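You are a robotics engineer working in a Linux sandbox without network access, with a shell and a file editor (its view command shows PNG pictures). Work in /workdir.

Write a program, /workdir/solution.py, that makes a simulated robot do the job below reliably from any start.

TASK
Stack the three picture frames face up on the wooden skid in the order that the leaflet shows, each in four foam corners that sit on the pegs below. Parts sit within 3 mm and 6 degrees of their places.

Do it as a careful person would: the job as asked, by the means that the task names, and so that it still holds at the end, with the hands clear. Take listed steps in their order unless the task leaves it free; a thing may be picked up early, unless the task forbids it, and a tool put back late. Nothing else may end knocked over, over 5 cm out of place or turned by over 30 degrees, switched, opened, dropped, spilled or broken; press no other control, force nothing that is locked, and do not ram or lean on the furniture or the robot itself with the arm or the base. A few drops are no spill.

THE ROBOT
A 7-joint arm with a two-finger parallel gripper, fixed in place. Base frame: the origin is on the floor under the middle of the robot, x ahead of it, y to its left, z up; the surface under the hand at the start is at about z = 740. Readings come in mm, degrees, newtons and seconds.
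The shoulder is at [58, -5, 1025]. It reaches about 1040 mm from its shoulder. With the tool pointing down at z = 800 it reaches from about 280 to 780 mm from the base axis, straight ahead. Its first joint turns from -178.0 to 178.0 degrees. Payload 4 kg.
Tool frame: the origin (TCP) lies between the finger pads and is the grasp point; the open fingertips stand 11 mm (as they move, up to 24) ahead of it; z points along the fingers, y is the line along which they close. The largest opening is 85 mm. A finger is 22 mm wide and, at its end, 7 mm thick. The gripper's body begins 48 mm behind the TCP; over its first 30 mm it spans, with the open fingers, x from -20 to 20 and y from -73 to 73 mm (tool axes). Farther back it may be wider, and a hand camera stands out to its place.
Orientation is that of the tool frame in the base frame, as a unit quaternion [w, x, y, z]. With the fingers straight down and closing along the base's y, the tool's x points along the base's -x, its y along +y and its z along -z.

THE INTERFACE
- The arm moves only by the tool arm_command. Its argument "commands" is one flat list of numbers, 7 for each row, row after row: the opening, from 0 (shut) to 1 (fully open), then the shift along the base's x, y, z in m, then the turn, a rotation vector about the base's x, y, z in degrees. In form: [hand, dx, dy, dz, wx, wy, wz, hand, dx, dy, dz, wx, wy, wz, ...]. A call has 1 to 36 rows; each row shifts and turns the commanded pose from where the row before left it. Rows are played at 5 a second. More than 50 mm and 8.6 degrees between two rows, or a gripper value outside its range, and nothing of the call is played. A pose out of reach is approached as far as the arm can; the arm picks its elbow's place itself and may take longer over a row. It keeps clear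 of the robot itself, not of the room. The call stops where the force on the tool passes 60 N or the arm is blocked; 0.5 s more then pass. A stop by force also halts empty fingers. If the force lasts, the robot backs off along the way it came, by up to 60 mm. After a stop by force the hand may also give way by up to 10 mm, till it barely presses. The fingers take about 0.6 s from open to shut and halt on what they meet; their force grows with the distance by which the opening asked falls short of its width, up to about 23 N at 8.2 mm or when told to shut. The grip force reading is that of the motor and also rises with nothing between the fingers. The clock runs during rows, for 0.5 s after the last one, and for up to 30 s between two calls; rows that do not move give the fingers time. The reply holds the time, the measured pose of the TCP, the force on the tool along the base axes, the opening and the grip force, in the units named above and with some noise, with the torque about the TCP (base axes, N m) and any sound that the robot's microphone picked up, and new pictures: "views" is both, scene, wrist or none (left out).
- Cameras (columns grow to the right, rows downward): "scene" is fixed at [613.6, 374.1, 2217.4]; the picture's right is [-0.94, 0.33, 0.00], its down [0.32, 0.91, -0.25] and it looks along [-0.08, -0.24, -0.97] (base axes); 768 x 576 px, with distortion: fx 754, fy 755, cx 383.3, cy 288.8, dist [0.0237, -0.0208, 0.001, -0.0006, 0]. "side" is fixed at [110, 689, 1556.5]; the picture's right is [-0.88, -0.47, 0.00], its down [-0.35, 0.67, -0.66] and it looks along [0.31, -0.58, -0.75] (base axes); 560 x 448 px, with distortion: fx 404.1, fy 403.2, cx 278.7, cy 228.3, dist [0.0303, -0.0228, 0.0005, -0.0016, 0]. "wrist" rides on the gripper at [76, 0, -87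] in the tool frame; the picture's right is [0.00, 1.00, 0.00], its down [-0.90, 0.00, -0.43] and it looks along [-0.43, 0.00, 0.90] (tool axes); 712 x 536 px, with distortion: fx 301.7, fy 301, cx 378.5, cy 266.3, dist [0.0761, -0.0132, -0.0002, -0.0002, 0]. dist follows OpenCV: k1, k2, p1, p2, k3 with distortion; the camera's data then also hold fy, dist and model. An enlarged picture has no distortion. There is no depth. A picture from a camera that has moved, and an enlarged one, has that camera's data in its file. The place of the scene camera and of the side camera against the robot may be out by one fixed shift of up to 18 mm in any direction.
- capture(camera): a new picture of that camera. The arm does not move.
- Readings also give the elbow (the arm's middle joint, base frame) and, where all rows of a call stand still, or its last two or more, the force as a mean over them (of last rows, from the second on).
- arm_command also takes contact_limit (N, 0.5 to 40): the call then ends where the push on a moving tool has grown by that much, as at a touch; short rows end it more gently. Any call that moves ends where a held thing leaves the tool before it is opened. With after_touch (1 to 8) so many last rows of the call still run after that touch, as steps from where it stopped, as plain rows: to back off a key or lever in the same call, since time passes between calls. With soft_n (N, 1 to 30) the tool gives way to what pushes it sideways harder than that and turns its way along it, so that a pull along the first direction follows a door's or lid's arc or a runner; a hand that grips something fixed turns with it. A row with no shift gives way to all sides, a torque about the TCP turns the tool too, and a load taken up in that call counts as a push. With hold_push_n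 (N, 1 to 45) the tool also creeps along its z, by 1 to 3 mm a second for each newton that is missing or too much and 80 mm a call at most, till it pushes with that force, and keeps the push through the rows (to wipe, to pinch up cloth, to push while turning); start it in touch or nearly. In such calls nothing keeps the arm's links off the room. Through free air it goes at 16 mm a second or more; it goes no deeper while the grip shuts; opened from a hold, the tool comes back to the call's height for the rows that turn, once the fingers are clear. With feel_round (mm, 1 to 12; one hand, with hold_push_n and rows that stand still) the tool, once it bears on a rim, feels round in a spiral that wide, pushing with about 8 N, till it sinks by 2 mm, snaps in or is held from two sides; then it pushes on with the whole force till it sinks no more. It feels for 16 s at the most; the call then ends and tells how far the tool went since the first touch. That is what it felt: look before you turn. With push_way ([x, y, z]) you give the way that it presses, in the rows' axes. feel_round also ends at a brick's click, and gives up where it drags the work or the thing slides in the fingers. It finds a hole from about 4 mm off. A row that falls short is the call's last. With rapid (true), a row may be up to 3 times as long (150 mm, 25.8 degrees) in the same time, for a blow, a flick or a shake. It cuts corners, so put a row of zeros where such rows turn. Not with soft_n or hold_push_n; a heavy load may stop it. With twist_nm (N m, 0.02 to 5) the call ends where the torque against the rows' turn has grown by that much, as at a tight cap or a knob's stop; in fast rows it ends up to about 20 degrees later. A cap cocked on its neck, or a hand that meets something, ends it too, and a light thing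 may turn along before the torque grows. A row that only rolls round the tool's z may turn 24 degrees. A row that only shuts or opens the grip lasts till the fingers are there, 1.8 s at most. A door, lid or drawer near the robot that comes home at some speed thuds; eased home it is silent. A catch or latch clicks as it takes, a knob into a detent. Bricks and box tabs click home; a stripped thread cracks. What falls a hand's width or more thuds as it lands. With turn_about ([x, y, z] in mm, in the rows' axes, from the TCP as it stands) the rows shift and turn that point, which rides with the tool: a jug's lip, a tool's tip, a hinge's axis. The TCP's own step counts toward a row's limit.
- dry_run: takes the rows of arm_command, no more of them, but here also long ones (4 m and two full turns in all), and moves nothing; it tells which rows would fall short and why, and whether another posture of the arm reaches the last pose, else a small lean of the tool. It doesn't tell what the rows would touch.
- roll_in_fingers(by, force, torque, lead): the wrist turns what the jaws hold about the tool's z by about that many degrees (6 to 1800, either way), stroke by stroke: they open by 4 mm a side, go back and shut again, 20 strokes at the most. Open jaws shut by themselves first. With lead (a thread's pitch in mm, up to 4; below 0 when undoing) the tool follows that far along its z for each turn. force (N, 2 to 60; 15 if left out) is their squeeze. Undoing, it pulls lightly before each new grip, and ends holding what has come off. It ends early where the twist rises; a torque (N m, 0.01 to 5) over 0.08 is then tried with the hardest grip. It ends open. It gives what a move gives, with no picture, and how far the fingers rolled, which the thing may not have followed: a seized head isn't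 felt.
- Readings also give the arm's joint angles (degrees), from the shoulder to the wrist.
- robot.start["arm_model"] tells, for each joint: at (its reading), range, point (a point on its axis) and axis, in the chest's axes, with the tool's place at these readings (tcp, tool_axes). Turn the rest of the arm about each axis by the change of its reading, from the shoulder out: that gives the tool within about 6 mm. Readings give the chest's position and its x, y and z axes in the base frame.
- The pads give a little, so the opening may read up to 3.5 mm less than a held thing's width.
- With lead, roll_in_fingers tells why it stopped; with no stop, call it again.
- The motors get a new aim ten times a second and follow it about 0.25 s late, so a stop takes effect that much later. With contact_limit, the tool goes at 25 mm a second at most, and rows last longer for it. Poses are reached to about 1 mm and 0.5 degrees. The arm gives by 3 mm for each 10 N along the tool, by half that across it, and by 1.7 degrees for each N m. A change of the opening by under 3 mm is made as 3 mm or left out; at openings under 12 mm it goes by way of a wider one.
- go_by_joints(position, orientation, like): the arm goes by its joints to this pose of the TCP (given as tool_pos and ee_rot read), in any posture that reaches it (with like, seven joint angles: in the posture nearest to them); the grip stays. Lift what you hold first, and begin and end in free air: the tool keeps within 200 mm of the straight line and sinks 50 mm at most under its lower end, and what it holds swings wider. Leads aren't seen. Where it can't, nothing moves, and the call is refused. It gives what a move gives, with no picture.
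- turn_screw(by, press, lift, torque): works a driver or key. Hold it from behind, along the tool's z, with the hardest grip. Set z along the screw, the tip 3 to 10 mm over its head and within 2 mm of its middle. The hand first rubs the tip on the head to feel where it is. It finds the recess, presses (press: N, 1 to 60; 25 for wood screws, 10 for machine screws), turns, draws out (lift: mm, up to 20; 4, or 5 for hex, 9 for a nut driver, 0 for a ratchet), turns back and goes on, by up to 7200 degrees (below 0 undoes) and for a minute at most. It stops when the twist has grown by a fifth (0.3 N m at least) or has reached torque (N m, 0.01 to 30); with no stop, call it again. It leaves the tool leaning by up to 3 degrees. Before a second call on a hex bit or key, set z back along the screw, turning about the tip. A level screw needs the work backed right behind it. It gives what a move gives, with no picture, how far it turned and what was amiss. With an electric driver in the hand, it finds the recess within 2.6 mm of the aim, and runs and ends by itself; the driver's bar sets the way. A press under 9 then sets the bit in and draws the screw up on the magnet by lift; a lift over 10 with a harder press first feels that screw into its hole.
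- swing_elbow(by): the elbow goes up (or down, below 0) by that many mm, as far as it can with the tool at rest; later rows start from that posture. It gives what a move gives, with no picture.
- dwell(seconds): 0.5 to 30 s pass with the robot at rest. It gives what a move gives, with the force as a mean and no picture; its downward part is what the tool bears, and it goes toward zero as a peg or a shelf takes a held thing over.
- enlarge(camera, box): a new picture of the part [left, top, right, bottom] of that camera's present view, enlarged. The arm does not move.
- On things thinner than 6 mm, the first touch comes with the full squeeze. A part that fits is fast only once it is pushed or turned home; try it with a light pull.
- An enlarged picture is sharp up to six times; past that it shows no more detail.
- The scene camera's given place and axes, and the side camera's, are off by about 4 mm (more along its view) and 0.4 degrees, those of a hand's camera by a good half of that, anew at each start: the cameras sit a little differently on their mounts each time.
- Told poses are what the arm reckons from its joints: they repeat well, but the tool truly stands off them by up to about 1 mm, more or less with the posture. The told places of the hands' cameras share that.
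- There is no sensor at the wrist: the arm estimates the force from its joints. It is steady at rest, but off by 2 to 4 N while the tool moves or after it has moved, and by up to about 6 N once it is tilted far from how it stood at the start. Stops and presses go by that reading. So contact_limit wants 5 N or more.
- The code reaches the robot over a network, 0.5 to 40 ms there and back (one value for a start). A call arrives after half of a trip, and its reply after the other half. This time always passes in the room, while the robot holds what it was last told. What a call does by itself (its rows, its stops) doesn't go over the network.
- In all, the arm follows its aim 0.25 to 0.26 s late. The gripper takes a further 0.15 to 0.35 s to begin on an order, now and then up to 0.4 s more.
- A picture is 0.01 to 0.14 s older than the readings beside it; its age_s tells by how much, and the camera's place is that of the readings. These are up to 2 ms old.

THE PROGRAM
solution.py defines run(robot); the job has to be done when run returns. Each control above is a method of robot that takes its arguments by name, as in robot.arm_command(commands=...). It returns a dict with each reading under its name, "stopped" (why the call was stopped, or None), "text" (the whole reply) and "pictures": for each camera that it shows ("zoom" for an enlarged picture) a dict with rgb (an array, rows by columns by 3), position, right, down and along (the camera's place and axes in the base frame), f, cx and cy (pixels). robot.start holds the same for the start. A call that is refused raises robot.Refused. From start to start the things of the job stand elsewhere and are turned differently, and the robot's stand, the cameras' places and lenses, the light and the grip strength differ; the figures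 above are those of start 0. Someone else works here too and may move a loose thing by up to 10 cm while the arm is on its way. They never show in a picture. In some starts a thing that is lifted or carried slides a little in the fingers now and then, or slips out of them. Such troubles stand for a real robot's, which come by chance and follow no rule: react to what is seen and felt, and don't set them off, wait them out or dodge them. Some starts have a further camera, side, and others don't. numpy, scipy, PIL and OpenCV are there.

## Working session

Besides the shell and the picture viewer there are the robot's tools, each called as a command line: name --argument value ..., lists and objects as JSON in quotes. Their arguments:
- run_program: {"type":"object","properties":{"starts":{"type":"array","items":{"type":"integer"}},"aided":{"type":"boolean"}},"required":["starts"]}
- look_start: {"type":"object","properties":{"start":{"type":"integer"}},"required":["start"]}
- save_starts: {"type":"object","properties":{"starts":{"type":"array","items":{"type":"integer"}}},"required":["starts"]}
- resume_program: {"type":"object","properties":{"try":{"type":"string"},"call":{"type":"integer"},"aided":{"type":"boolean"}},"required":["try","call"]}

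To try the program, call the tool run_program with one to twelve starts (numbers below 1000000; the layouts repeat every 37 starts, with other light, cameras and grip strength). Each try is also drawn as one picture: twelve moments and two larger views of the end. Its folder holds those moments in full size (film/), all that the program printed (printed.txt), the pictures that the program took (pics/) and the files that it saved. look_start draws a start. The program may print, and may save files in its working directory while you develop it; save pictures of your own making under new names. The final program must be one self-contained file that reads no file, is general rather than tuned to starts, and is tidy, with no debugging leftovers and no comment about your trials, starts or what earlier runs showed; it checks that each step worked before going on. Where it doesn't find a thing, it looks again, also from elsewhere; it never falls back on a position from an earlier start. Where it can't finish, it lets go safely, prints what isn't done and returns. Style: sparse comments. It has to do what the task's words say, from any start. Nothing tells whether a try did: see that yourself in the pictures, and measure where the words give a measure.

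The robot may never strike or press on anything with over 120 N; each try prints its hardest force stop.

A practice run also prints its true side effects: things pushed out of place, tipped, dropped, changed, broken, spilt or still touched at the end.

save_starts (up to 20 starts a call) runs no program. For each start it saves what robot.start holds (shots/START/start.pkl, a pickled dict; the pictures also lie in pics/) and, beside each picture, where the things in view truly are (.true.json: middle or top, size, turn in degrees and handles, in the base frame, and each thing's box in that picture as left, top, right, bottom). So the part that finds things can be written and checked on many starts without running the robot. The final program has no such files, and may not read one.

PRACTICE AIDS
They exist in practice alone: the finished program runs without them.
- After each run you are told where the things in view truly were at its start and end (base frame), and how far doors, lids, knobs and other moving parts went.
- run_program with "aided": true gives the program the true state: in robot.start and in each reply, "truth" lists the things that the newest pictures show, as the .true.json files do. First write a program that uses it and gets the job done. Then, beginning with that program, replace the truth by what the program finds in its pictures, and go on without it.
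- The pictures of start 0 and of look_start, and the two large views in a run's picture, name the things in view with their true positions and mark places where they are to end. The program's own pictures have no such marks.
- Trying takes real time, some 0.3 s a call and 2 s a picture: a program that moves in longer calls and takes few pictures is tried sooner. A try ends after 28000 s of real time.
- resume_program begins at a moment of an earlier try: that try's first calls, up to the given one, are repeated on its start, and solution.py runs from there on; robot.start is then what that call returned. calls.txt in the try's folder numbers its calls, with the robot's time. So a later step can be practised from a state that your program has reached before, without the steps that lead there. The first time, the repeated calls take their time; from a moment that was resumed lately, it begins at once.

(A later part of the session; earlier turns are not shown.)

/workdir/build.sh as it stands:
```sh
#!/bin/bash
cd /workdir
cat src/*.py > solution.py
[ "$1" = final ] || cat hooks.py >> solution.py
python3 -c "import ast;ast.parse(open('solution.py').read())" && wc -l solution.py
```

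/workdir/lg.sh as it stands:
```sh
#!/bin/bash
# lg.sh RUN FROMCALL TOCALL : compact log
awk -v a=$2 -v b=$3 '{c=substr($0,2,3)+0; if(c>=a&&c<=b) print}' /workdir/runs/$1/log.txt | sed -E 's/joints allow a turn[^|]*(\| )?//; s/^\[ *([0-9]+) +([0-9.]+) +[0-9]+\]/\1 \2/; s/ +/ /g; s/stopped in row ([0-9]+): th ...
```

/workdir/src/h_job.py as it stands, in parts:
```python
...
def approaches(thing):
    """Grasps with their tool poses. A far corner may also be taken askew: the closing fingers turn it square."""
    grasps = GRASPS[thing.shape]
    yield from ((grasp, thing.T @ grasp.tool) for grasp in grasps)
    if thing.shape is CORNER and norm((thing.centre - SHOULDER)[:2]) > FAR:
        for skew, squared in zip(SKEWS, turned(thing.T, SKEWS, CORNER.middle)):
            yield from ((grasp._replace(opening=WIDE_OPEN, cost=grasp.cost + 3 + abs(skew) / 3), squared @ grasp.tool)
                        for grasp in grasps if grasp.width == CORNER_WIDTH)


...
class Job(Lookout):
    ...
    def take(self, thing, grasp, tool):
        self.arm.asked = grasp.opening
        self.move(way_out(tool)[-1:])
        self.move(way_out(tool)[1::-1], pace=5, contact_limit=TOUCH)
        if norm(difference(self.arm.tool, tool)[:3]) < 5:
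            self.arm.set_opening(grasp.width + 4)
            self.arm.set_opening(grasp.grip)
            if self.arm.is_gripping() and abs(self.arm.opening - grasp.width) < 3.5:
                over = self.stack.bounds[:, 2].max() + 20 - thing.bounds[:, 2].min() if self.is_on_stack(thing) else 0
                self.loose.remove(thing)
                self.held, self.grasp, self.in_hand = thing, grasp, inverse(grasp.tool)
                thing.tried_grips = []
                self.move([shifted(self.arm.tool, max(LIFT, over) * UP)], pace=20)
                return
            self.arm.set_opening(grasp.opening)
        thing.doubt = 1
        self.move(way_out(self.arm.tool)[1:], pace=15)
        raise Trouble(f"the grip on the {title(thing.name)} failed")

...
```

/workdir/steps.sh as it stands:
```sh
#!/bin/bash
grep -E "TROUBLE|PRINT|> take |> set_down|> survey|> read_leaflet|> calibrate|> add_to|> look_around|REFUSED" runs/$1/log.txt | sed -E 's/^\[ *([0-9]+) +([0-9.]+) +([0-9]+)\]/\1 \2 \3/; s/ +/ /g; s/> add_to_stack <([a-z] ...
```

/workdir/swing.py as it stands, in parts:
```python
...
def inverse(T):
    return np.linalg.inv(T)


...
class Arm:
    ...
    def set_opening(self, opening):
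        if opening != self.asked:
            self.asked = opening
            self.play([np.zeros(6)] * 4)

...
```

```bash
cd /workdir && ./lg.sh 027_start142 353 414 | grep -vE "fit |best |missing|look_around|> scan" | cut -c1-190 | head -90; echo; ./lg.sh 027_start149 262 284 | grep -vE "fit |best " | cut -c1-190 | head -50
```

```text
353 573.7 > add_to_stack <corner [366.1 409.2 830.1] yaw -44.1 tilt 0.2> [71.8 51.8 62. ] yaw 180.0 tilt 0.0
353 573.7 > choose corner [[-71.8 51.8 62. ] yaw -90.0 tilt 0.0]
353 573.7 < choose [<corner [964.5 300.1 740.3] yaw 148.8 tilt 0.8>, <plan w48.0 o85.0 c12.3 lean 50 roll 16 slot None>, [[-71.8 51.8 62. ] yaw -90.0 tilt 0.0]]
354 576.1 . a 4 [324. 366.4 911.2] F [-0.6, 0.7, 0.5] op 85.3 0.0 [ 55 22 -1 108 3 41 -12] 
355 582.6 . a 29 [943.3 286.8 825.1] F [-1.5, -0.5, 2.2] op 85.3 0.1 [ 7 77 -22 35 -5 23 34] 
356 582.6 > locate <corner [964.5 300.1 740.3] yaw 148.8 tilt 0.8>
357 582.6 > take <corner [965. 299.5 740.8] yaw 149.0 tilt 0.5> [[ 0. 1.9 24.6] yaw -90.0 tilt 130.0, 48.0, 85.0] [963.5 298.3 765.4] yaw 33.5 tilt 129.7
358 584.8 . a 2 [944.2 285. 824.1] F [-0.6, -0.2, 1.2] op 85.3 0.0 [ 7 77 -22 34 -5 25 34] 
359 588.3 . a 15 [963.4 298.4 766.2] F [-0.8, -0.8, 1.8] op 85.3 0.0 [ 11 89 -22 15 -5 31 36] 
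360 590.5 . a 4 [963.5 298.1 767.1] F [-0.8, -1.1, 1.9] op 60.5 34.6 [ 11 89 -22 15 -5 31 36] 
361 591.9 . a 4 [963.5 298.1 767.1] F [-0.8, -0.9, 1.8] op 60.5 33.8 [ 11 89 -22 15 -5 31 36] 
362 593.6 . a 4 [963.6 298.1 766.4] F [0.7, -1.0, 2.0] op 85.0 0.0 [ 11 89 -22 15 -5 31 36] 
363 595.5 . a 7 [944.6 286. 825.1] F [-0.8, -1.5, 2.6] op 85.0 0.1 [ 7 78 -22 33 -5 25 35] 
363 595.5 ! TROUBLE in take the grip on the corner failed
363 595.5 PRINT Setback: the grip on the corner failed.
363 595.5 > take_stock
364 596.6 . a 3 [944.8 285.8 885.6] F [0.3, -0.8, 1.4] op 85.0 0.1 [ 8 73 -20 32 -5 31 32] 
365 599.0 . a 9 [ 830.8 209. 1003. ] F [0.6, -0.2, 0.2] op 85.0 0.0 [ 5 53 -18 42 4 56 54] 
366 599.0 > locate <corner? [965. 299.5 740.8] yaw 149.0 tilt 0.5>
367 599.0 now <corner [967.4 300.1 739.5] yaw 147.6 tilt 0.4>
367 599.0 > check_stack
368 609.8 . a 16 [ 495.1 353.9 1034.3] F [-0.9, -0.7, 0.2] op 85.0 0.2 [ 20 41 -32 56 10 88 90] 
370 609.8 < check_stack True
370 609.8 > choose corner [[-71.8 51.8 62. ] yaw -90.0 tilt 0.0]
370 609.8 < choose [<corner [967.4 300.1 739.5] yaw 147.6 tilt 0.4>, <plan w48.0 o85.0 c14.0 lean 55 roll -18 slot None>, [[-71.8 51.8 62. ] yaw -90.0 tilt 0.0]]
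371 617.2 . a 29 [949.1 300. 821.2] F [-1.3, -0.2, 1.6] op 85.0 0.0 [ 33 78 31 36 1 20 -40] 
372 620.4 . go_by 0 [949.6 299.6 821.4] F [-1.7, 0.2, -0.6] op 85.0 0.0 [ 25 77 1 34 50 25 -63] 
373 620.4 > locate <corner [967.4 300.1 739.5] yaw 147.6 tilt 0.4>
374 620.4 > take <corner [966.4 299.8 739.7] yaw 147.7 tilt 0.1> [[-5.6 0. 23.9] yaw 180.0 tilt 125.0, 48.0, 85.0] [972. 299.9 763.6] yaw 0.7 tilt 125.1
375 622.8 . a 2 [946.7 300. 821.1] F [-1.4, -1.7, 1.3] op 85.0 0.1 [ 26 77 3 36 51 23 -65] 
376 626.5 . a 16 [972.1 300.3 762.8] F [-1.8, 0.9, 1.8] op 85.0 0.1 [ 24 90 -3 16 47 29 -54] 
377 628.3 . a 4 [972. 300.4 763.9] F [-2.3, 1.0, 2.7] op 61.9 36.2 [ 24 90 -3 16 47 29 -54] 
378 629.6 . a 4 [972. 300.4 763.9] F [-2.5, 0.9, 3.5] op 61.9 36.6 [ 24 90 -3 16 47 29 -54] 
379 631.5 . a 4 [972. 300.5 762.8] F [-1.3, -0.4, 0.0] op 85.3 0.1 [ 24 90 -3 16 47 29 -54] 
380 633.5 . a 7 [947.8 300. 819.6] F [-1.1, 1.7, 0.2] op 85.3 0.1 [ 26 77 3 35 49 24 -64] 
380 633.5 ! TROUBLE in take the grip on the corner failed
380 633.5 PRINT Setback: the grip on the corner failed.
380 633.5 > take_stock
381 635.3 . a 3 [947.9 300.4 879.2] F [-2.1, -1.0, 1.8] op 85.3 0.0 [ 24 72 -2 35 49 28 -58] 
382 637.6 . a 8 [836.1 257.7 996.7] F [0.3, -0.9, -0.2] op 85.3 0.1 [ 13 61 -30 25 30 70 -8] 
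383 640.7 . go_by 0 [836.4 257.5 996.8] F [-0.8, -0.4, 0.4] op 85.3 0.1 [18 59 -1 25 0 68 0] 
384 640.7 > locate <corner? [966.4 299.8 739.7] yaw 147.7 tilt 0.1>
385 640.7 now <corner [969. 300.5 736.1] yaw 147.7 tilt 0.2>
385 640.7 > check_stack
386 653.0 . a 23 [ 494.1 354.3 1036.6] F [0.9, -0.1, 1.0] op 85.3 0.0 [ 21 40 -28 55 8 88 91] 
387 655.0 . go_by 0 [ 494.1 354.3 1036.8] F [-1.3, -0.2, 0.8] op 85.3 0.0 [ 33 37 0 56 -10 89 102] 
389 655.0 < check_stack True
389 655.0 > choose corner [[-71.8 51.8 62. ] yaw -90.0 tilt 0.0]
389 655.0 < choose [<corner [969. 300.5 736.1] yaw 147.7 tilt 0.2>, <plan w48.0 o85.0 c11.3 lean 55 roll 14 slot None>, [[-71.8 51.8 62. ] yaw -90.0 tilt 0.0]]
390 661.1 . a 24 [953.2 290.3 817.6] F [-0.7, -1.1, 0.2] op 85.3 0.1 [ 12 77 -3 36 -46 21 58] 
391 661.1 > locate <corner [969. 300.5 736.1] yaw 147.7 tilt 0.2>
392 661.1 > take <corner [967.8 299.4 737.8] yaw 147.9 tilt 0.7> [[ 0. -5.6 23.9] yaw -90.0 tilt 125.0, 48.0, 85.0] [972.8 302.2 761.7] yaw 31.9 tilt 125.1
393 663.3 . a 2 [952.3 289.1 819.6] F [-0.6, 0.0, 0.4] op 85.3 0.0 [ 11 76 -4 37 -47 20 60] 
394 667.0 . a 16 [972.8 302.6 762.5] F [-0.9, -1.1, 1.9] op 85.3 0.0 [ 13 89 0 19 -44 25 52] 
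395 668.1 . a 4 [972.8 302.5 761.7] F [-1.7, 0.4, 2.1] op 52.6 0.1 [ 13 88 0 20 -45 25 53] stopped in row 3: the held thing left the tool; the commanded pose is now the measured one
396 669.9 . a 4 [972.9 302.6 761.9] F [-2.0, 0.0, 2.0] op 45.4 0.1 [ 13 88 0 20 -45 25 53] 
397 671.6 . a 4 [972.9 302.6 761.9] F [-2.0, -0.1, 1.4] op 85.3 0.1 [ 13 88 0 20 -45 25 53] 
398 673.4 . a 6 [952.3 288.9 819.3] F [0.4, -0.7, 1.7] op 85.3 0.1 [ 10 77 -7 38 -46 20 62] 
398 673.4 ! TROUBLE in take the grip on the corner failed
398 673.4 PRINT Setback: the grip on the corner failed.
398 673.4 > take_stock
399 674.5 . a 3 [952.1 288.9 879.2] F [0.0, -1.5, 1.4] op 85.3 0.1 [ 12 72 -2 38 -44 24 55] 
400 677.1 . a 10 [ 833.2 208.8 1002.2] F [0.0, -1.4, 0.6] op 85.3 0.0 [ 14 52 9 41 -23 58 65] 
402 677.1 > check_stack
403 682.9 . a 16 [ 495. 355.4 1035.3] F [0.5, 0.0, 0.0] op 85.3 0.1 [ 33 38 -1 56 -9 88 102] 
405 682.9 < check_stack True
405 682.9 > choose corner [[-71.8 51.8 62. ] yaw -90.0 tilt 0.0]
405 682.9 < choose [<corner [923.5 293.4 736.8] yaw 57.1 tilt 0.9>, <plan w48.0 o64.0 c0.0 lean 55 roll 39 slot None>, [[-71.8 51.8 62. ] yaw -90.0 tilt 0.0]]
406 685.8 . a 4 [ 495. 355.2 1035.1] F [0.1, 0.1, -0.1] op 64.4 0.0 [ 33 38 -1 56 -9 88 102] 
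407 690.5 . a 20 [899.2 254. 818.7] F [0.5, -2.0, 1.2] op 64.4 0.1 [ 1 79 -10 33 -51 47 86] 
408 690.5 > locate <corner [923.5 293.4 736.8] yaw 57.1 tilt 0.9>
409 690.5 > take <corner [923.2 292.6 737.6] yaw 57.4 tilt 1.4> [[-22.4 0. 23.9] yaw 0.0 tilt 125.0, 48.0, 64.0] [911.6 273.4 761.5] yaw 55.4 tilt 124.9
410 692.8 . a 2 [898. 252. 818.1] F [-0.4, -0.7, 0.9] op 64.4 0.1 [ 0 79 -10 33 -51 47 86] 
411 696.4 . a 15 [912. 274.1 761.6] F [-0.4, -1.7, 1.9] op 64.4 0.0 [ 3 90 -8 16 -49 51 80] 
412 698.1 . a 4 [912. 273.9 761.8] F [-0.2, -2.8, 2.1] op 52.6 0.7 [ 3 90 -8 16 -49 51 80] 
413 699.8 . a 4 [912.2 274.1 763. ] F [0.3, -2.3, 1.9] op 47.2 5.4 [ 3 90 -8 17 -49 50 81] 
414 701.3 . a 5 [912.2 274.4 821.7] F [-0.7, -2.0, -0.8] op 47.2 5.9 [ 3 83 -8 21 -48 52 78] 
414 701.3 > set_down

262 474.5 . a 14 [559.4 65.7 846. ] F [1.1, 0.8, 1.4] op 64.4 0.0 [ 21 39 20 92 -15 51 65] 
262 474.5 > scan
263 474.5 > locate <corner [567.9 77.3 747.5] yaw 60.3 tilt 1.1>
264 474.5 > take <corner [568. 77.9 747.6] yaw 60.2 tilt 0.2> [[-14. 0. 28.3] yaw 0.0 tilt 180.0, 48.0, 64.0] [561.1 65.9 775.9] yaw 60.2 tilt 179.8
265 477.5 . a 2 [560.7 65.8 845.8] F [-0.3, -0.5, 1.7] op 64.4 0.1 [ 20 39 20 91 -16 52 66] 
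266 481.0 . a 15 [562. 66.9 775.6] F [-0.5, -0.6, 1.8] op 64.4 0.0 [ 18 46 17 94 -17 44 67] 
267 482.7 . a 4 [562. 66.8 775.6] F [-0.6, -0.6, 1.8] op 52.6 0.0 [ 18 46 17 94 -17 44 67] 
268 484.2 . a 4 [562. 66.8 775.6] F [-0.6, -0.7, 1.9] op 45.4 0.1 [ 18 46 17 94 -17 44 67] 
269 485.9 . a 4 [562. 66.8 775.6] F [-0.5, -0.6, 2.0] op 64.4 0.0 [ 18 46 17 94 -17 44 67] 
270 487.7 . a 6 [562.3 66.4 846. ] F [0.5, 0.6, 1.6] op 64.4 0.1 [ 20 40 20 91 -15 53 65] 
270 487.7 ! TROUBLE in take the grip on the corner failed
270 487.7 PRINT Setback: the grip on the corner failed.
270 487.7 > take_stock
271 488.8 . a 3 [562.2 66.9 906.2] F [0.0, 1.0, 0.3] op 64.4 0.0 [ 20 35 21 86 -13 61 63] 
272 490.5 . a 4 [562.2 66.9 906.2] F [0.2, 0.8, 0.7] op 85.3 0.0 [ 20 35 21 86 -13 61 63] 
272 490.5 > look_around [562.3 66.4 846. ]
273 492.8 . a 9 [573.3 -72.6 997.1] F [-1.0, -0.3, 1.7] op 85.3 0.0 [-20 39 7 66 -31 91 114] 
273 492.8 > scan
276 492.8 missing {} GONE <corner? [568. 77.9 747.6] yaw 60.2 tilt 0.2> NEW <corner [588.9 160.2 746.4] yaw 63.7 tilt 0.4>
276 492.8 > check_stack
277 499.3 . a 16 [ 462.6 325.9 1021.1] F [-0.4, 1.0, 1.1] op 85.3 0.1 [ 31 31 -4 70 -8 81 103] 
279 499.3 < check_stack True
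279 499.3 > choose corner [[-71.8 51.8 31. ] yaw -90.0 tilt 0.0]
279 499.3 < choose [<corner [588.9 160.2 746.4] yaw 63.7 tilt 0.4>, <plan w48.0 o64.0 c0.0 lean 0 roll 48 slot [-71.8 51.8 31. ]>, [[-71.8 51.8 31. ] yaw -90.0 tilt 0.0]]
280 504.3 . a 4 [ 462.6 325.7 1021.2] F [-0.2, 1.2, 1.3] op 64.4 0.0 [ 31 31 -4 70 -8 81 103] 
281 507.5 . a 13 [582.2 147. 844.6] F [0.0, 0.1, 3.2] op 64.4 0.1 [ 26 43 18 83 -15 56 60] 
281 507.5 > scan
282 507.5 > locate <corner [588.9 160.2 746.4] yaw 63.7 tilt 0.4>
283 507.5 > take <corner [588.9 161.9 747.5] yaw 63.9 tilt 0.3> [[-14. 0. 28.3] yaw 0.0 tilt 180.0, 48.0, 64.0] [582.5 149.3 775.8] yaw 63.9 tilt 179.7
284 510.5 . a 2 [582.2 149.5 845.7] F [0.9, 1.4, 2.5] op 64.4 0.0 [ 27 43 19 83 -15 56 60] 
```

```bash
cd /workdir && python3 - <<'EOF'
p='src/h_job.py'; s=open(p).read()
def rep(a,b):
    global s
    assert s.count(a)==1,a
    s=s.replace(a,b)
rep('''            self.arm.set_opening(grasp.width + 4)
            self.arm.set_opening(grasp.grip)
''','''            self.arm.set_opening(grasp.width + 4)
            width = self.arm.opening
            if width > grasp.width + 7 and not np.allclose(tool, thing.T @ grasp.tool):
                # A corner that stays askew in the fingers is carried as it lies.
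                grasp = grasp._replace(tool=inverse(thing.T) @ tool, width=width, grip=width - 3, soft=np.zeros(3))
            self.arm.set_opening(grasp.grip)
''')
rep('''A far corner may also be taken askew: the closing fingers turn it square."""''','''A far corner may also be taken askew, for the fingers to turn it square."""''')
open(p,'w').write(s)
EOF
python3 unused.py; ./build.sh
```

```text
unused def run
longest 120
1904 solution.py
```

run_program --starts '[142,179,216,253]'

```text
start 142: the program ran to its end; ended at 734 s after 451 calls; force stops 0; side effects: none; picture: runs/028_start142/film.png
truly, at the start (base frame, mm): wooden skid middle [454.0, 396.0, 757.0], turned -44.0 degrees; foam stacking corner middle [455.0, 177.0, 765.0], turned 135.0 degrees; foam stacking corner middle [541.0, 113.0, 765.0], turned -8.0 degrees; foam stacking corner middle [535.0, 515.0, 759.0], turned -160.0 degrees; foam stacking corner middle [777.0, 315.0, 764.0], turned 115.0 degrees; black picture frame middle [216.0, 469.0, 754.0], turned -130.0 degrees; foam stacking corner middle [287.0, 368.0, 759.0], turned 173.0 degrees; foam stacking corner middle [612.0, 191.0, 765.0], turned -43.0 degrees; foam stacking corner middle [668.0, 247.0, 765.0], turned -46.0 degrees; foam stacking corner middle [721.0, 59.0, 759.0], turned -53.0 degrees; red picture frame middle [318.0, 745.0, 754.0], turned -130.0 degrees; foam stacking corner middle [534.0, 252.0, 765.0], turned -144.0 degrees; foam stacking corner middle [668.0, 134.0, 765.0], turned 45.0 degrees; foam stacking corner middle [810.0, 131.0, 759.0], turned -85.0 degrees; foam stacking corner middle [966.0, 301.0, 759.0], turned 149.0 degrees; gold picture frame middle [106.0, 655.0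, 754.0], turned 56.0 degrees
truly, at the end (base frame, mm): wooden skid middle [454.0, 397.0, 757.0], turned -44.0 degrees; foam stacking corner middle [469.0, 310.0, 786.0], turned 46.0 degrees; foam stacking corner middle [365.0, 410.0, 817.0], turned -44.0 degrees; foam stacking corner middle [542.0, 383.0, 786.0], turned 136.0 degrees; foam stacking corner middle [469.0, 309.0, 848.0], turned 45.0 degrees; black picture frame middle [454.0, 397.0, 789.0], turned -44.0 degrees; foam stacking corner middle [366.0, 410.0, 786.0], turned -44.0 degrees; foam stacking corner middle [543.0, 383.0, 817.0], turned 136.0 degrees; foam stacking corner middle [439.0, 485.0, 817.0], turned -135.0 degrees; foam stacking corner middle [543.0, 383.0, 848.0], turned 136.0 degrees; red picture frame middle [453.0, 398.0, 820.0], turned -44.0 degrees; foam stacking corner middle [439.0, 484.0, 786.0], turned -135.0 degrees; foam stacking corner middle [469.0, 310.0, 817.0], turned 45.0 degrees; foam stacking corner middle [439.0, 486.0, 848.0], turned -135.0 degrees; foam stacking corner middle [365.0, 410.0, 848.0], turned -44.0 degrees; gold picture frame middle [453.0, 397.0, 851.0], turned 135.0 degrees
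Setback: the corner cannot be taken as it lies.
Done: the three frames are stacked.
calls 451 clock 731.8 cpu 111 real 910

start 179: the program ran to its end; ended at 718 s after 441 calls; force stops 0; side effects: none; picture: runs/028_start179/film.png
truly, at the start (base frame, mm): wooden skid middle [454.0, 396.0, 757.0], turned -44.0 degrees; foam stacking corner middle [455.0, 177.0, 765.0], turned 135.0 degrees; foam stacking corner middle [541.0, 113.0, 765.0], turned -8.0 degrees; foam stacking corner middle [535.0, 515.0, 759.0], turned -160.0 degrees; foam stacking corner middle [777.0, 315.0, 764.0], turned 115.0 degrees; black picture frame middle [216.0, 469.0, 754.0], turned -130.0 degrees; foam stacking corner middle [287.0, 368.0, 759.0], turned 173.0 degrees; foam stacking corner middle [612.0, 191.0, 765.0], turned -43.0 degrees; foam stacking corner middle [668.0, 247.0, 765.0], turned -46.0 degrees; foam stacking corner middle [721.0, 59.0, 759.0], turned -53.0 degrees; red picture frame middle [318.0, 745.0, 754.0], turned -130.0 degrees; foam stacking corner middle [534.0, 252.0, 765.0], turned -144.0 degrees; foam stacking corner middle [668.0, 134.0, 765.0], turned 45.0 degrees; foam stacking corner middle [810.0, 131.0, 759.0], turned -85.0 degrees; foam stacking corner middle [966.0, 301.0, 759.0], turned 149.0 degrees; gold picture frame middle [106.0, 655.0, 754.0], turned 56.0 degrees
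truly, at the end (base frame, mm): wooden skid middle [454.0, 396.0, 757.0], turned -44.0 degrees; foam stacking corner middle [470.0, 309.0, 786.0], turned 46.0 degrees; foam stacking corner middle [366.0, 410.0, 817.0], turned -44.0 degrees; foam stacking corner middle [542.0, 384.0, 786.0], turned 136.0 degrees; foam stacking corner middle [471.0, 309.0, 817.0], turned 46.0 degrees; black picture frame middle [455.0, 397.0, 789.0], turned -44.0 degrees; foam stacking corner middle [367.0, 410.0, 786.0], turned -44.0 degrees; foam stacking corner middle [542.0, 383.0, 817.0], turned 136.0 degrees; foam stacking corner middle [439.0, 484.0, 817.0], turned -134.0 degrees; foam stacking corner middle [439.0, 484.0, 848.0], turned -135.0 degrees; red picture frame middle [455.0, 397.0, 820.0], turned -44.0 degrees; foam stacking corner middle [439.0, 484.0, 786.0], turned -134.0 degrees; foam stacking corner middle [542.0, 383.0, 848.0], turned 135.0 degrees; foam stacking corner middle [366.0, 410.0, 848.0], turned -44.0 degrees; foam stacking corner middle [471.0, 308.0, 848.0], turned 46.0 degrees; gold picture frame middle [454.0, 397.0, 851.0], turned 136.0 degrees
Setback: the grip on the corner failed.
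Done: the three frames are stacked.
calls 441 clock 715.3 cpu 108 real 832

start 216: the program ran to its end; ended at 707 s after 426 calls; force stops 0; side effects: none; picture: runs/028_start216/film.png
truly, at the start (base frame, mm): wooden skid middle [454.0, 396.0, 757.0], turned -44.0 degrees; foam stacking corner middle [455.0, 177.0, 765.0], turned 135.0 degrees; foam stacking corner middle [541.0, 113.0, 765.0], turned -8.0 degrees; foam stacking corner middle [535.0, 515.0, 759.0], turned -160.0 degrees; foam stacking corner middle [777.0, 315.0, 764.0], turned 115.0 degrees; black picture frame middle [216.0, 469.0, 754.0], turned -130.0 degrees; foam stacking corner middle [287.0, 368.0, 759.0], turned 173.0 degrees; foam stacking corner middle [612.0, 191.0, 765.0], turned -43.0 degrees; foam stacking corner middle [668.0, 247.0, 765.0], turned -46.0 degrees; foam stacking corner middle [721.0, 59.0, 759.0], turned -53.0 degrees; red picture frame middle [318.0, 745.0, 754.0], turned -130.0 degrees; foam stacking corner middle [534.0, 252.0, 765.0], turned -144.0 degrees; foam stacking corner middle [668.0, 134.0, 765.0], turned 45.0 degrees; foam stacking corner middle [810.0, 131.0, 759.0], turned -85.0 degrees; foam stacking corner middle [966.0, 301.0, 759.0], turned 149.0 degrees; gold picture frame middle [106.0, 655.0, 754.0], turned 56.0 degrees
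truly, at the end (base frame, mm): wooden skid middle [454.0, 397.0, 757.0], turned -44.0 degrees; foam stacking corner middle [470.0, 309.0, 786.0], turned 46.0 degrees; foam stacking corner middle [366.0, 410.0, 817.0], turned -44.0 degrees; foam stacking corner middle [543.0, 384.0, 786.0], turned 136.0 degrees; foam stacking corner middle [470.0, 309.0, 817.0], turned 46.0 degrees; black picture frame middle [455.0, 397.0, 789.0], turned -44.0 degrees; foam stacking corner middle [367.0, 410.0, 786.0], turned -44.0 degrees; foam stacking corner middle [543.0, 384.0, 817.0], turned 136.0 degrees; foam stacking corner middle [439.0, 485.0, 817.0], turned -134.0 degrees; foam stacking corner middle [439.0, 485.0, 848.0], turned -134.0 degrees; red picture frame middle [454.0, 396.0, 820.0], turned -44.0 degrees; foam stacking corner middle [439.0, 484.0, 786.0], turned -134.0 degrees; foam stacking corner middle [543.0, 384.0, 848.0], turned 136.0 degrees; foam stacking corner middle [366.0, 410.0, 848.0], turned -44.0 degrees; foam stacking corner middle [471.0, 308.0, 848.0], turned 46.0 degrees; gold picture frame middle [454.0, 397.0, 851.0], turned 136.0 degrees
Done: the three frames are stacked.
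calls 426 clock 704.6 cpu 118 real 822

start 253: the program ran to its end; ended at 726 s after 439 calls; force stops 0; side effects: none; picture: runs/028_start253/film.png
truly, at the start (base frame, mm): wooden skid middle [454.0, 396.0, 757.0], turned -44.0 degrees; foam stacking corner middle [455.0, 177.0, 765.0], turned 135.0 degrees; foam stacking corner middle [541.0, 113.0, 765.0], turned -8.0 degrees; foam stacking corner middle [535.0, 515.0, 759.0], turned -160.0 degrees; foam stacking corner middle [777.0, 315.0, 764.0], turned 115.0 degrees; black picture frame middle [216.0, 469.0, 754.0], turned -130.0 degrees; foam stacking corner middle [287.0, 368.0, 759.0], turned 173.0 degrees; foam stacking corner middle [612.0, 191.0, 765.0], turned -43.0 degrees; foam stacking corner middle [668.0, 247.0, 765.0], turned -46.0 degrees; foam stacking corner middle [721.0, 59.0, 759.0], turned -53.0 degrees; red picture frame middle [318.0, 745.0, 754.0], turned -130.0 degrees; foam stacking corner middle [534.0, 252.0, 765.0], turned -144.0 degrees; foam stacking corner middle [668.0, 134.0, 765.0], turned 45.0 degrees; foam stacking corner middle [810.0, 131.0, 759.0], turned -85.0 degrees; foam stacking corner middle [966.0, 301.0, 759.0], turned 149.0 degrees; gold picture frame middle [106.0, 655.0, 754.0], turned 56.0 degrees
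truly, at the end (base frame, mm): wooden skid middle [454.0, 397.0, 757.0], turned -44.0 degrees; foam stacking corner middle [469.0, 309.0, 786.0], turned 46.0 degrees; foam stacking corner middle [366.0, 410.0, 817.0], turned -44.0 degrees; foam stacking corner middle [542.0, 383.0, 786.0], turned 136.0 degrees; foam stacking corner middle [470.0, 308.0, 848.0], turned 46.0 degrees; black picture frame middle [454.0, 397.0, 789.0], turned -44.0 degrees; foam stacking corner middle [366.0, 410.0, 786.0], turned -44.0 degrees; foam stacking corner middle [543.0, 383.0, 817.0], turned 136.0 degrees; foam stacking corner middle [439.0, 485.0, 817.0], turned -134.0 degrees; foam stacking corner middle [543.0, 383.0, 848.0], turned 136.0 degrees; red picture frame middle [453.0, 397.0, 820.0], turned -44.0 degrees; foam stacking corner middle [439.0, 484.0, 786.0], turned -134.0 degrees; foam stacking corner middle [470.0, 309.0, 817.0], turned 46.0 degrees; foam stacking corner middle [439.0, 485.0, 848.0], turned -135.0 degrees; foam stacking corner middle [366.0, 411.0, 848.0], turned -44.0 degrees; gold picture frame middle [453.0, 398.0, 851.0], turned 135.0 degrees
Setback: the corner cannot be taken as it lies.
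Done: the three frames are stacked.
calls 439 clock 723.9 cpu 108 real 868
```

```bash
cd /workdir && for s in 142 179 216 253; do echo "== $s"; ./steps.sh 028_start$s | grep -vE "ADD" | grep -E "take corner \[9|TROUBLE|set_down"; c=$(./steps.sh 028_start$s | grep -m1 "take corner \[9" | cut -d' ' -f1); ./lg.sh 028_start$s $((c+2)) $((c+22)) | grep -E " \. a|fit measure_held|let_go" | sed -E 's/\[[-0-9 ]+\] *$//' | cut -c1-150 | head -16; done
```

```text
== 142
334 531.2 85 take corner [965.1 300.1 741. ] t0.5 at[ 0. 1.9 24.6] w48.0 o85.0 T129.7
339 543.0 85 > set_down
397 635.6 96 > set_down
336 537.5 . a 17 [963.6 298.8 766.6] F [-1.9, -0.4, 1.2] op 85.3 0.0 
337 540.2 . a 4 [963.6 298.7 767.4] F [-1.5, -0.9, 1.6] op 60.5 26.6 
338 541.5 . a 4 [963.6 298.7 767.3] F [-1.4, -0.8, 1.6] op 61.2 9.5 
339 543.0 . a 5 [963.9 299. 827.1] F [-0.8, -0.1, 1.0] op 61.2 9.6 
340 548.5 . a 20 [579. 144.8 827. ] F [1.6, -0.9, -0.3] op 61.2 9.7 
341 549.7 . a 3 [579.2 144.7 890. ] F [0.3, -1.5, -0.6] op 61.2 9.3 
343 554.9 . a 4 [578.4 144.6 827.4] F [0.1, -2.2, 0.8] op 60.8 8.7 
345 554.9 fit measure_held v 128 sup 0.73 share 0.45 [579. 147.1 799.5] yaw -142.1 tilt 2.1 d [ 1. 0.6 -3.3 0.3 -1.9 -1.9]
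346 557.5 . a 2 [579. 144.3 830.4] F [-0.4, -2.3, -0.6] op 60.8 9.5 
348 557.5 fit measure_held v 130 sup 0.74 share 0.52 [578.6 146.8 803. ] yaw -139.9 tilt 0.6 d [ 0.2 0. 0.5 0.1 -0.7 0. ]
349 561.6 . a 15 [579.5 144.6 773.4] F [-0.1, -2.7, -1.5] op 60.5 7.0 [-10 66 -3 71 -43 76 137] TOUCH r14
349 561.6 > let_go
350 563.4 . a 4 [579.5 144.6 773.6] F [0.1, -1.8, -0.2] op 85.3 0.1 
351 565.1 . a 6 [587. 122.4 816.7] F [0.9, -1.5, -0.2] op 85.3 0.1 
351 565.1 < let_go <corner [579.3 147.1 746. ] yaw -139.9 tilt 1.0>
352 567.8 . a 4 [587. 122.5 816.4] F [1.0, -1.5, -0.1] op 64.4 0.1 
== 179
233 365.4 62 > set_down
338 541.0 79 ! TROUBLE in take the grip on the corner failed
371 596.3 89 take corner [964.6 300.8 741.3] t0.5 at[ 0. 1.9 24.6] w48.0 o85.0 T129.8
376 607.3 89 > set_down
373 602.4 . a 16 [963. 299.7 765.7] F [-0.3, 0.6, 0.8] op 85.0 0.2 
374 604.1 . a 4 [963. 299.6 765.7] F [-0.4, 0.6, 0.7] op 51.9 0.1 
375 605.8 . a 4 [963. 299.6 765.8] F [-0.2, 0.6, 0.7] op 47.2 11.8 
376 607.3 . a 5 [963.9 300.3 825.8] F [-1.0, 2.3, -0.3] op 47.2 11.2 
377 612.9 . a 21 [579.9 145. 827.7] F [0.2, 1.0, -1.1] op 47.2 12.1 
379 612.9 fit measure_held v 135 sup 0.23 share 0.43 [580.3 147. 805.1] yaw -158.9 tilt 1.4 d [ 1.1 0.2 2. 0.6 -1.3 1.3]
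380 617.5 . a 8 [579. 157.3 832.8] F [-3.3, -0.6, 0.2] op 47.2 11.8 
382 617.5 fit measure_held v 137 sup 0.68 share 0.26 [578.6 144.5 806.7] yaw -179.7 tilt 7.5 d [-0.4 -3.6 3.4 -7.2 0.8 0.4]
383 620.3 . a 3 [579.2 156.9 830.4] F [-1.9, 0.7, -2.0] op 47.2 11.7 
385 620.3 fit measure_held v 139 sup 0.75 share 0.26 [579.5 145.2 805.1] yaw 179.6 tilt 4.3 d [ 0.4 -2.6 2.3 -4.6 -0.8 -0.4]
386 624.2 . a 7 [576.4 157.1 828.8] F [-0.2, 0.4, -0.4] op 47.2 11.8 
388 624.2 fit measure_held v 141 sup 0.76 share 0.28 [580.7 147.1 804. ] yaw -160.0 tilt 1.3 d [ 0.7 -0.8 1.3 -0.9 -0.4 0.1]
389 628.6 . a 15 [576.2 157. 771.7] F [-1.1, -0.1, -2.1] op 47.2 12.4 [-23 71 -37 71 -10 64 118] TOUCH r14
389 628.6 > let_go
390 630.5 . a 4 [576.1 157.1 771.8] F [-1.1, -0.1, -2.1] op 85.0 0.1 
391 632.2 . a 6 [584.3 136.3 815.6] F [-0.8, 0.4, -1.7] op 85.0 0.1 
== 216
245 387.7 78 > set_down
364 588.1 100 take corner [963.6 301. 740.9] t0.3 at[ 0. 1.9 24.6] w48.0 o85.0 T129.8
369 599.3 100 > set_down
366 594.6 . a 16 [962. 300.3 765.2] F [3.2, -1.0, 1.5] op 85.3 0.0 
367 596.3 . a 4 [962.1 300.3 765.5] F [3.5, -0.7, 1.2] op 52.1 0.1 
368 597.8 . a 4 [962. 300.3 765.7] F [3.0, -1.1, 1.2] op 47.5 7.9 
369 599.3 . a 5 [962. 300.5 826.2] F [3.3, -1.8, -1.3] op 47.5 8.1 
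370 605.0 . a 21 [578.8 145.7 827.8] F [4.0, -0.2, -0.2] op 47.5 8.3 
371 606.1 . a 3 [578.8 145.7 863.3] F [3.2, -0.4, 1.5] op 47.5 7.5 
373 610.0 . a 3 [578.5 146. 827.8] F [1.4, -1.8, -2.0] op 47.5 7.8 
375 610.0 fit measure_held v 136 sup 0.76 share 0.46 [577.9 146.7 803. ] yaw -160.4 tilt 0.3 d [ 0.1 -1. -0.2 -0.1 -0.3 -0.4]
376 614.2 . a 15 [578.6 146.2 771.6] F [0.8, 1.0, 0.1] op 47.2 10.2 [ -9 66 -3 70 -42 76 139] TOUCH r14
376 614.2 > let_go
377 615.9 . a 4 [578.6 146.2 771.6] F [0.9, 1.1, 0.2] op 85.3 0.1 
378 617.4 . a 5 [586.5 124.1 815.1] F [2.6, 0.1, -0.1] op 85.3 0.0 
378 617.4 < let_go <corner [578. 146.9 746.8] yaw -160.4 tilt 0.3>
379 620.1 . a 4 [586.5 124.1 814.8] F [2.5, 0.0, -0.1] op 64.0 0.1 
380 622.5 . a 9 [573. 160.5 845.2] F [0.3, -0.1, -0.7] op 64.0 0.1 
383 625.4 . a 2 [571.7 161.7 845.2] F [1.1, -0.9, -0.4] op 64.0 0.0 
== 253
338 533.8 80 take corner [964.9 300.8 741.6] t0.1 at[ 0. 1.9 24.6] w48.0 o85.0 T129.9
343 544.7 80 > set_down
386 626.0 89 > set_down
340 539.7 . a 16 [963. 300.2 766.1] F [-2.0, -0.6, -0.7] op 85.1 0.2 
341 541.4 . a 4 [963.6 299.5 766.6] F [-1.6, -0.7, -1.7] op 52.5 0.1 
342 543.2 . a 4 [963.6 299.5 766.8] F [-1.7, -0.6, -1.7] op 48.1 7.5 
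343 544.7 . a 5 [963.4 299.9 826.8] F [-0.9, -0.9, -0.2] op 48.1 7.1 
344 550.5 . a 21 [580. 146.4 826.8] F [0.7, 0.6, -0.7] op 48.1 7.9 
345 551.6 . a 3 [580. 147. 887.9] F [1.3, -0.9, -0.4] op 48.1 7.3 
347 556.6 . a 4 [579.7 146.3 826.5] F [1.0, -1.0, 1.0] op 48.1 7.4 
349 556.6 fit measure_held v 127 sup 0.30 share 0.42 [578.7 146.8 799.5] yaw -161.4 tilt 3.2 d [-0.4 -1.2 -2.4 3.1 1.4 -1.5]
350 561.4 . a 15 [579.9 146.9 771.8] F [1.4, 0.9, -0.3] op 47.7 7.7 [ -9 67 -3 69 -42 77 139] TOUCH r14
350 561.4 > let_go
351 563.3 . a 4 [579.9 146.9 771.8] F [1.4, 0.7, -0.2] op 85.1 0.0 
352 564.8 . a 5 [587.8 124.6 815. ] F [0.7, -0.5, -1.0] op 85.1 0.1 
352 564.8 < let_go <corner [579.2 148.9 747.2] yaw -159.8 tilt 0.5>
353 567.5 . a 4 [587.8 124.6 814.8] F [0.8, -0.5, -1.0] op 64.4 0.1 
354 572.5 . a 22 [592.4 153.7 847. ] F [-1.5, -1.7, 0.5] op 64.4 0.1 
357 575.4 . a 2 [598. 140.1 844.6] F [-1.2, -0.9, -0.2] op 64.4 0.0 
```

```bash
cd /workdir && for s in 142 253; do echo "== $s"; c=$(./steps.sh 028_start$s | grep -m1 "cannot be taken" | cut -d' ' -f1); ./lg.sh 028_start$s $((c-9)) $((c+16)) | grep -vE "fit (wide_search|fit_placed|measure_stack)" | sed -E 's/\[[-0-9 ]+\] *$//' | cut -c1-210 | head -48; done
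```

```text
== 142
233 366.2 > locate <corner [774.9 312.2 747.5] yaw 114.6 tilt 10.7>
234 366.2 best locate v 91 C sup 0.80 share 0.51 [774.8 312.3 747.8] yaw 114.6 tilt 10.3
235 369.4 . a 4 [779.8 317.6 841.9] F [-0.3, 0.1, 2.1] op 31.3 0.0 
236 370.5 . a 3 [766.1 295.8 864.5] F [-0.1, 0.8, 1.2] op 31.3 0.0 
236 370.5 > scan
237 370.5 > locate <corner [774.8 312.3 747.8] yaw 114.6 tilt 10.3>
238 370.5 best locate v 93 C sup 0.80 share 0.44 [774.6 312. 747.5] yaw 114.6 tilt 10.7
239 374.4 . a 4 [766. 295.9 864.4] F [-0.1, 0.8, 1.2] op 64.1 0.1 
240 375.5 . a 3 [778.9 317.8 840.8] F [0.5, 0.4, 0.8] op 64.1 0.0 
240 375.5 > scan
241 375.5 > locate <corner [774.6 312. 747.5] yaw 114.6 tilt 10.7>
242 375.5 best locate v 95 C sup 0.80 share 0.51 [774.9 312.3 747.8] yaw 114.6 tilt 10.4
242 375.5 PRINT Setback: the corner cannot be taken as it lies.
242 375.5 > take_stock
243 377.9 . a 3 [765.3 311.4 901.9] F [0.2, 0.1, 0.6] op 64.1 0.0 
244 379.6 . a 4 [765.3 311.4 901.9] F [-0.1, 0.1, 0.6] op 85.3 0.1 
244 379.6 > look_around [778.9 317.8 840.8]
244 379.6 > check_stack
245 384.2 . a 20 [ 496.4 353.4 1019.8] F [1.4, -0.5, -0.5] op 85.3 0.0 
247 384.2 < check_stack True
247 384.2 > choose corner [[-71.8 51.8 31. ] yaw -90.0 tilt 0.0]
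247 384.2 < choose [<corner [667.2 133.3 747.1] yaw 44.8 tilt 0.4>, <plan w48.0 o64.0 c0.0 lean 0 roll 124 slot [-71.8 51.8 31. ]>, [[-71.8 51.8 31. ] yaw -90.0 tilt 0.0]]
248 387.4 . a 4 [ 496.5 353.5 1019.6] F [1.3, -0.3, -0.5] op 64.1 0.1 
249 390.5 . a 13 [675.9 123.2 845. ] F [0.0, 1.3, 0.7] op 64.1 0.1 
249 390.5 > scan
250 390.5 > locate <corner [667.2 133.3 747.1] yaw 44.8 tilt 0.4>
251 390.5 best locate v 99 C sup 0.81 share 0.53 [668.1 133.9 747.2] yaw 44.7 tilt 0.3
251 390.5 > take <corner [668.1 133.9 747.2] yaw 44.7 tilt 0.3> [[ 0. -14. 28.3] yaw 90.0 tilt 180.0, 48.0, 64.0] [678. 124.1 775.6] yaw 134.7 tilt 179.7
252 393.5 . a 2 [678.3 124.8 845.8] F [0.3, 0.4, 0.0] op 64.1 0.1 
253 397.3 . a 16 [677.7 123.9 775.4] F [0.7, -0.8, 2.0] op 64.1 0.0 
254 398.8 . a 4 [677.7 123.9 775.4] F [0.7, -0.4, 1.5] op 51.8 0.1 
255 400.5 . a 4 [677.7 124. 775.5] F [0.4, -0.4, 1.7] op 47.5 8.1 
256 402.0 . a 5 [678.1 124.2 835.6] F [-0.8, 0.9, 0.0] op 47.5 8.3 
256 402.0 > put [-71.8 51.8 31. ] yaw -90.0 tilt 0.0
257 404.6 . a 10 [509.7 268.1 881.9] F [0.4, 1.3, 0.8] op 47.5 8.3 
== 253
235 366.4 > locate <corner [774.5 313.2 748. ] yaw 114.9 tilt 10.7>
236 366.4 best locate v 89 C sup 0.78 share 0.51 [775.1 313.5 748.1] yaw 114.9 tilt 10.3
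237 369.3 . a 4 [778.9 319.4 841.8] F [-1.6, -1.2, -1.0] op 31.1 0.2 
238 370.6 . a 3 [767. 297.1 864.8] F [-1.3, -0.3, -0.8] op 31.1 0.0 
238 370.6 > scan
239 370.6 > locate <corner [775.1 313.5 748.1] yaw 114.9 tilt 10.3>
240 370.6 best locate v 91 C sup 0.77 share 0.44 [774.7 313.2 748. ] yaw 114.9 tilt 10.7
241 373.8 . a 4 [767. 297.1 864.9] F [-1.2, -0.2, -0.6] op 64.4 0.1 
242 374.9 . a 3 [778.9 319.8 842.1] F [-1.3, -0.2, -0.5] op 64.4 0.0 
242 374.9 > scan
243 374.9 > locate <corner [774.7 313.2 748. ] yaw 114.9 tilt 10.7>
244 374.9 best locate v 93 C sup 0.78 share 0.51 [775.2 313.3 748.1] yaw 115.0 tilt 10.3
244 374.9 PRINT Setback: the corner cannot be taken as it lies.
244 374.9 > take_stock
245 377.2 . a 3 [778.5 319.3 902.8] F [-0.7, -0.6, -0.5] op 64.4 0.1 
246 378.9 . a 4 [778.4 319.3 901.8] F [-0.6, -0.9, -0.4] op 85.1 0.0 
246 378.9 > look_around [778.9 319.8 842.1]
246 378.9 > check_stack
247 383.5 . a 20 [ 496.2 353.4 1023.9] F [1.4, -0.7, -1.4] op 85.1 0.0 
249 383.5 < check_stack True
249 383.5 > choose corner [[-71.8 51.8 31. ] yaw -90.0 tilt 0.0]
249 383.5 < choose [<corner [666.7 137.3 747.9] yaw 44.9 tilt 0.3>, <plan w48.0 o64.0 c0.0 lean 0 roll 123 slot [-71.8 51.8 31. ]>, [[-71.8 51.8 31. ] yaw -90.0 tilt 0.0]]
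250 386.8 . a 4 [ 496.2 353.4 1023.9] F [1.3, -0.8, -1.4] op 64.4 0.0 
251 390.0 . a 13 [676.2 127.2 846.3] F [0.6, 0.0, 0.2] op 64.4 0.0 
251 390.0 > scan
252 390.0 > locate <corner [666.7 137.3 747.9] yaw 44.9 tilt 0.3>
253 390.0 best locate v 97 C sup 0.77 share 0.54 [667.4 135.5 747.4] yaw 45.1 tilt 0.3
253 390.0 > take <corner [667.4 135.5 747.4] yaw 45.1 tilt 0.3> [[ 0. -14. 28.3] yaw 90.0 tilt 180.0, 48.0, 64.0] [677.2 125.7 775.8] yaw 135.1 tilt 179.7
254 392.9 . a 2 [677.1 126. 845.8] F [-0.1, 0.2, -0.2] op 64.4 0.1 
255 396.6 . a 16 [676.8 126.3 775.5] F [-1.2, -0.8, 0.6] op 64.4 0.0 
256 398.3 . a 4 [676.7 126.3 775.9] F [-1.3, -0.6, 0.5] op 52.2 0.0 
257 400.1 . a 4 [676.7 126.3 776. ] F [-1.3, -0.6, 0.6] op 47.7 5.7 
258 401.6 . a 5 [677. 125.8 836.6] F [-0.9, -1.0, -1.0] op 47.7 5.8 
258 401.6 > put [-71.8 51.8 31. ] yaw -90.0 tilt 0.0
259 404.1 . a 10 [509.8 270.3 881.5] F [-0.5, -0.5, 0.4] op 47.7 5.7 
```

```bash
cd /workdir && cp -r src bak/src_11 && python3 unused.py && ./build.sh final && cp solution.py bak/solution_final_11.py && grep -nE "open\(|pickle|truth|import " solution.py; grep -n "#" solution.py; python3 -m pyflakes solution.py 2>&1 | head
```

```text
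unused def run
longest 120
1811 solution.py
5:import collections
6:import contextlib
7:import functools
8:import itertools
10:import cv2
11:import numpy as np
12:from scipy.linalg import block_diag
13:from scipy.spatial import ConvexHull
14:from scipy.spatial.transform import Rotation
19:# ---------------------------------------------------------------- geometry
172:# ---------------------------------------------------------------- the parts
269:# Points inside the parts, at which their colours are read.
275:# The sides on which a part can lie, each with the number of turns that bring it upright.
319:# ---------------------------------------------------------------- pictures
461:# ---------------------------------------------------------------- finding things
714:# ---------------------------------------------------------------- reach and clearance
860:# ---------------------------------------------------------------- the robot
968:# ---------------------------------------------------------------- the table and what is on it
970:# The camera's radius, how much farther out it aims, and the sides of the hand on which it may be.
1424:# ---------------------------------------------------------------- the job
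1561:                # A corner that stays askew in the fingers is carried as it lies.
1633:            # A frame has play in its corners, so it is centred on the skid itself.
python3.13: No module named pyflakes
```

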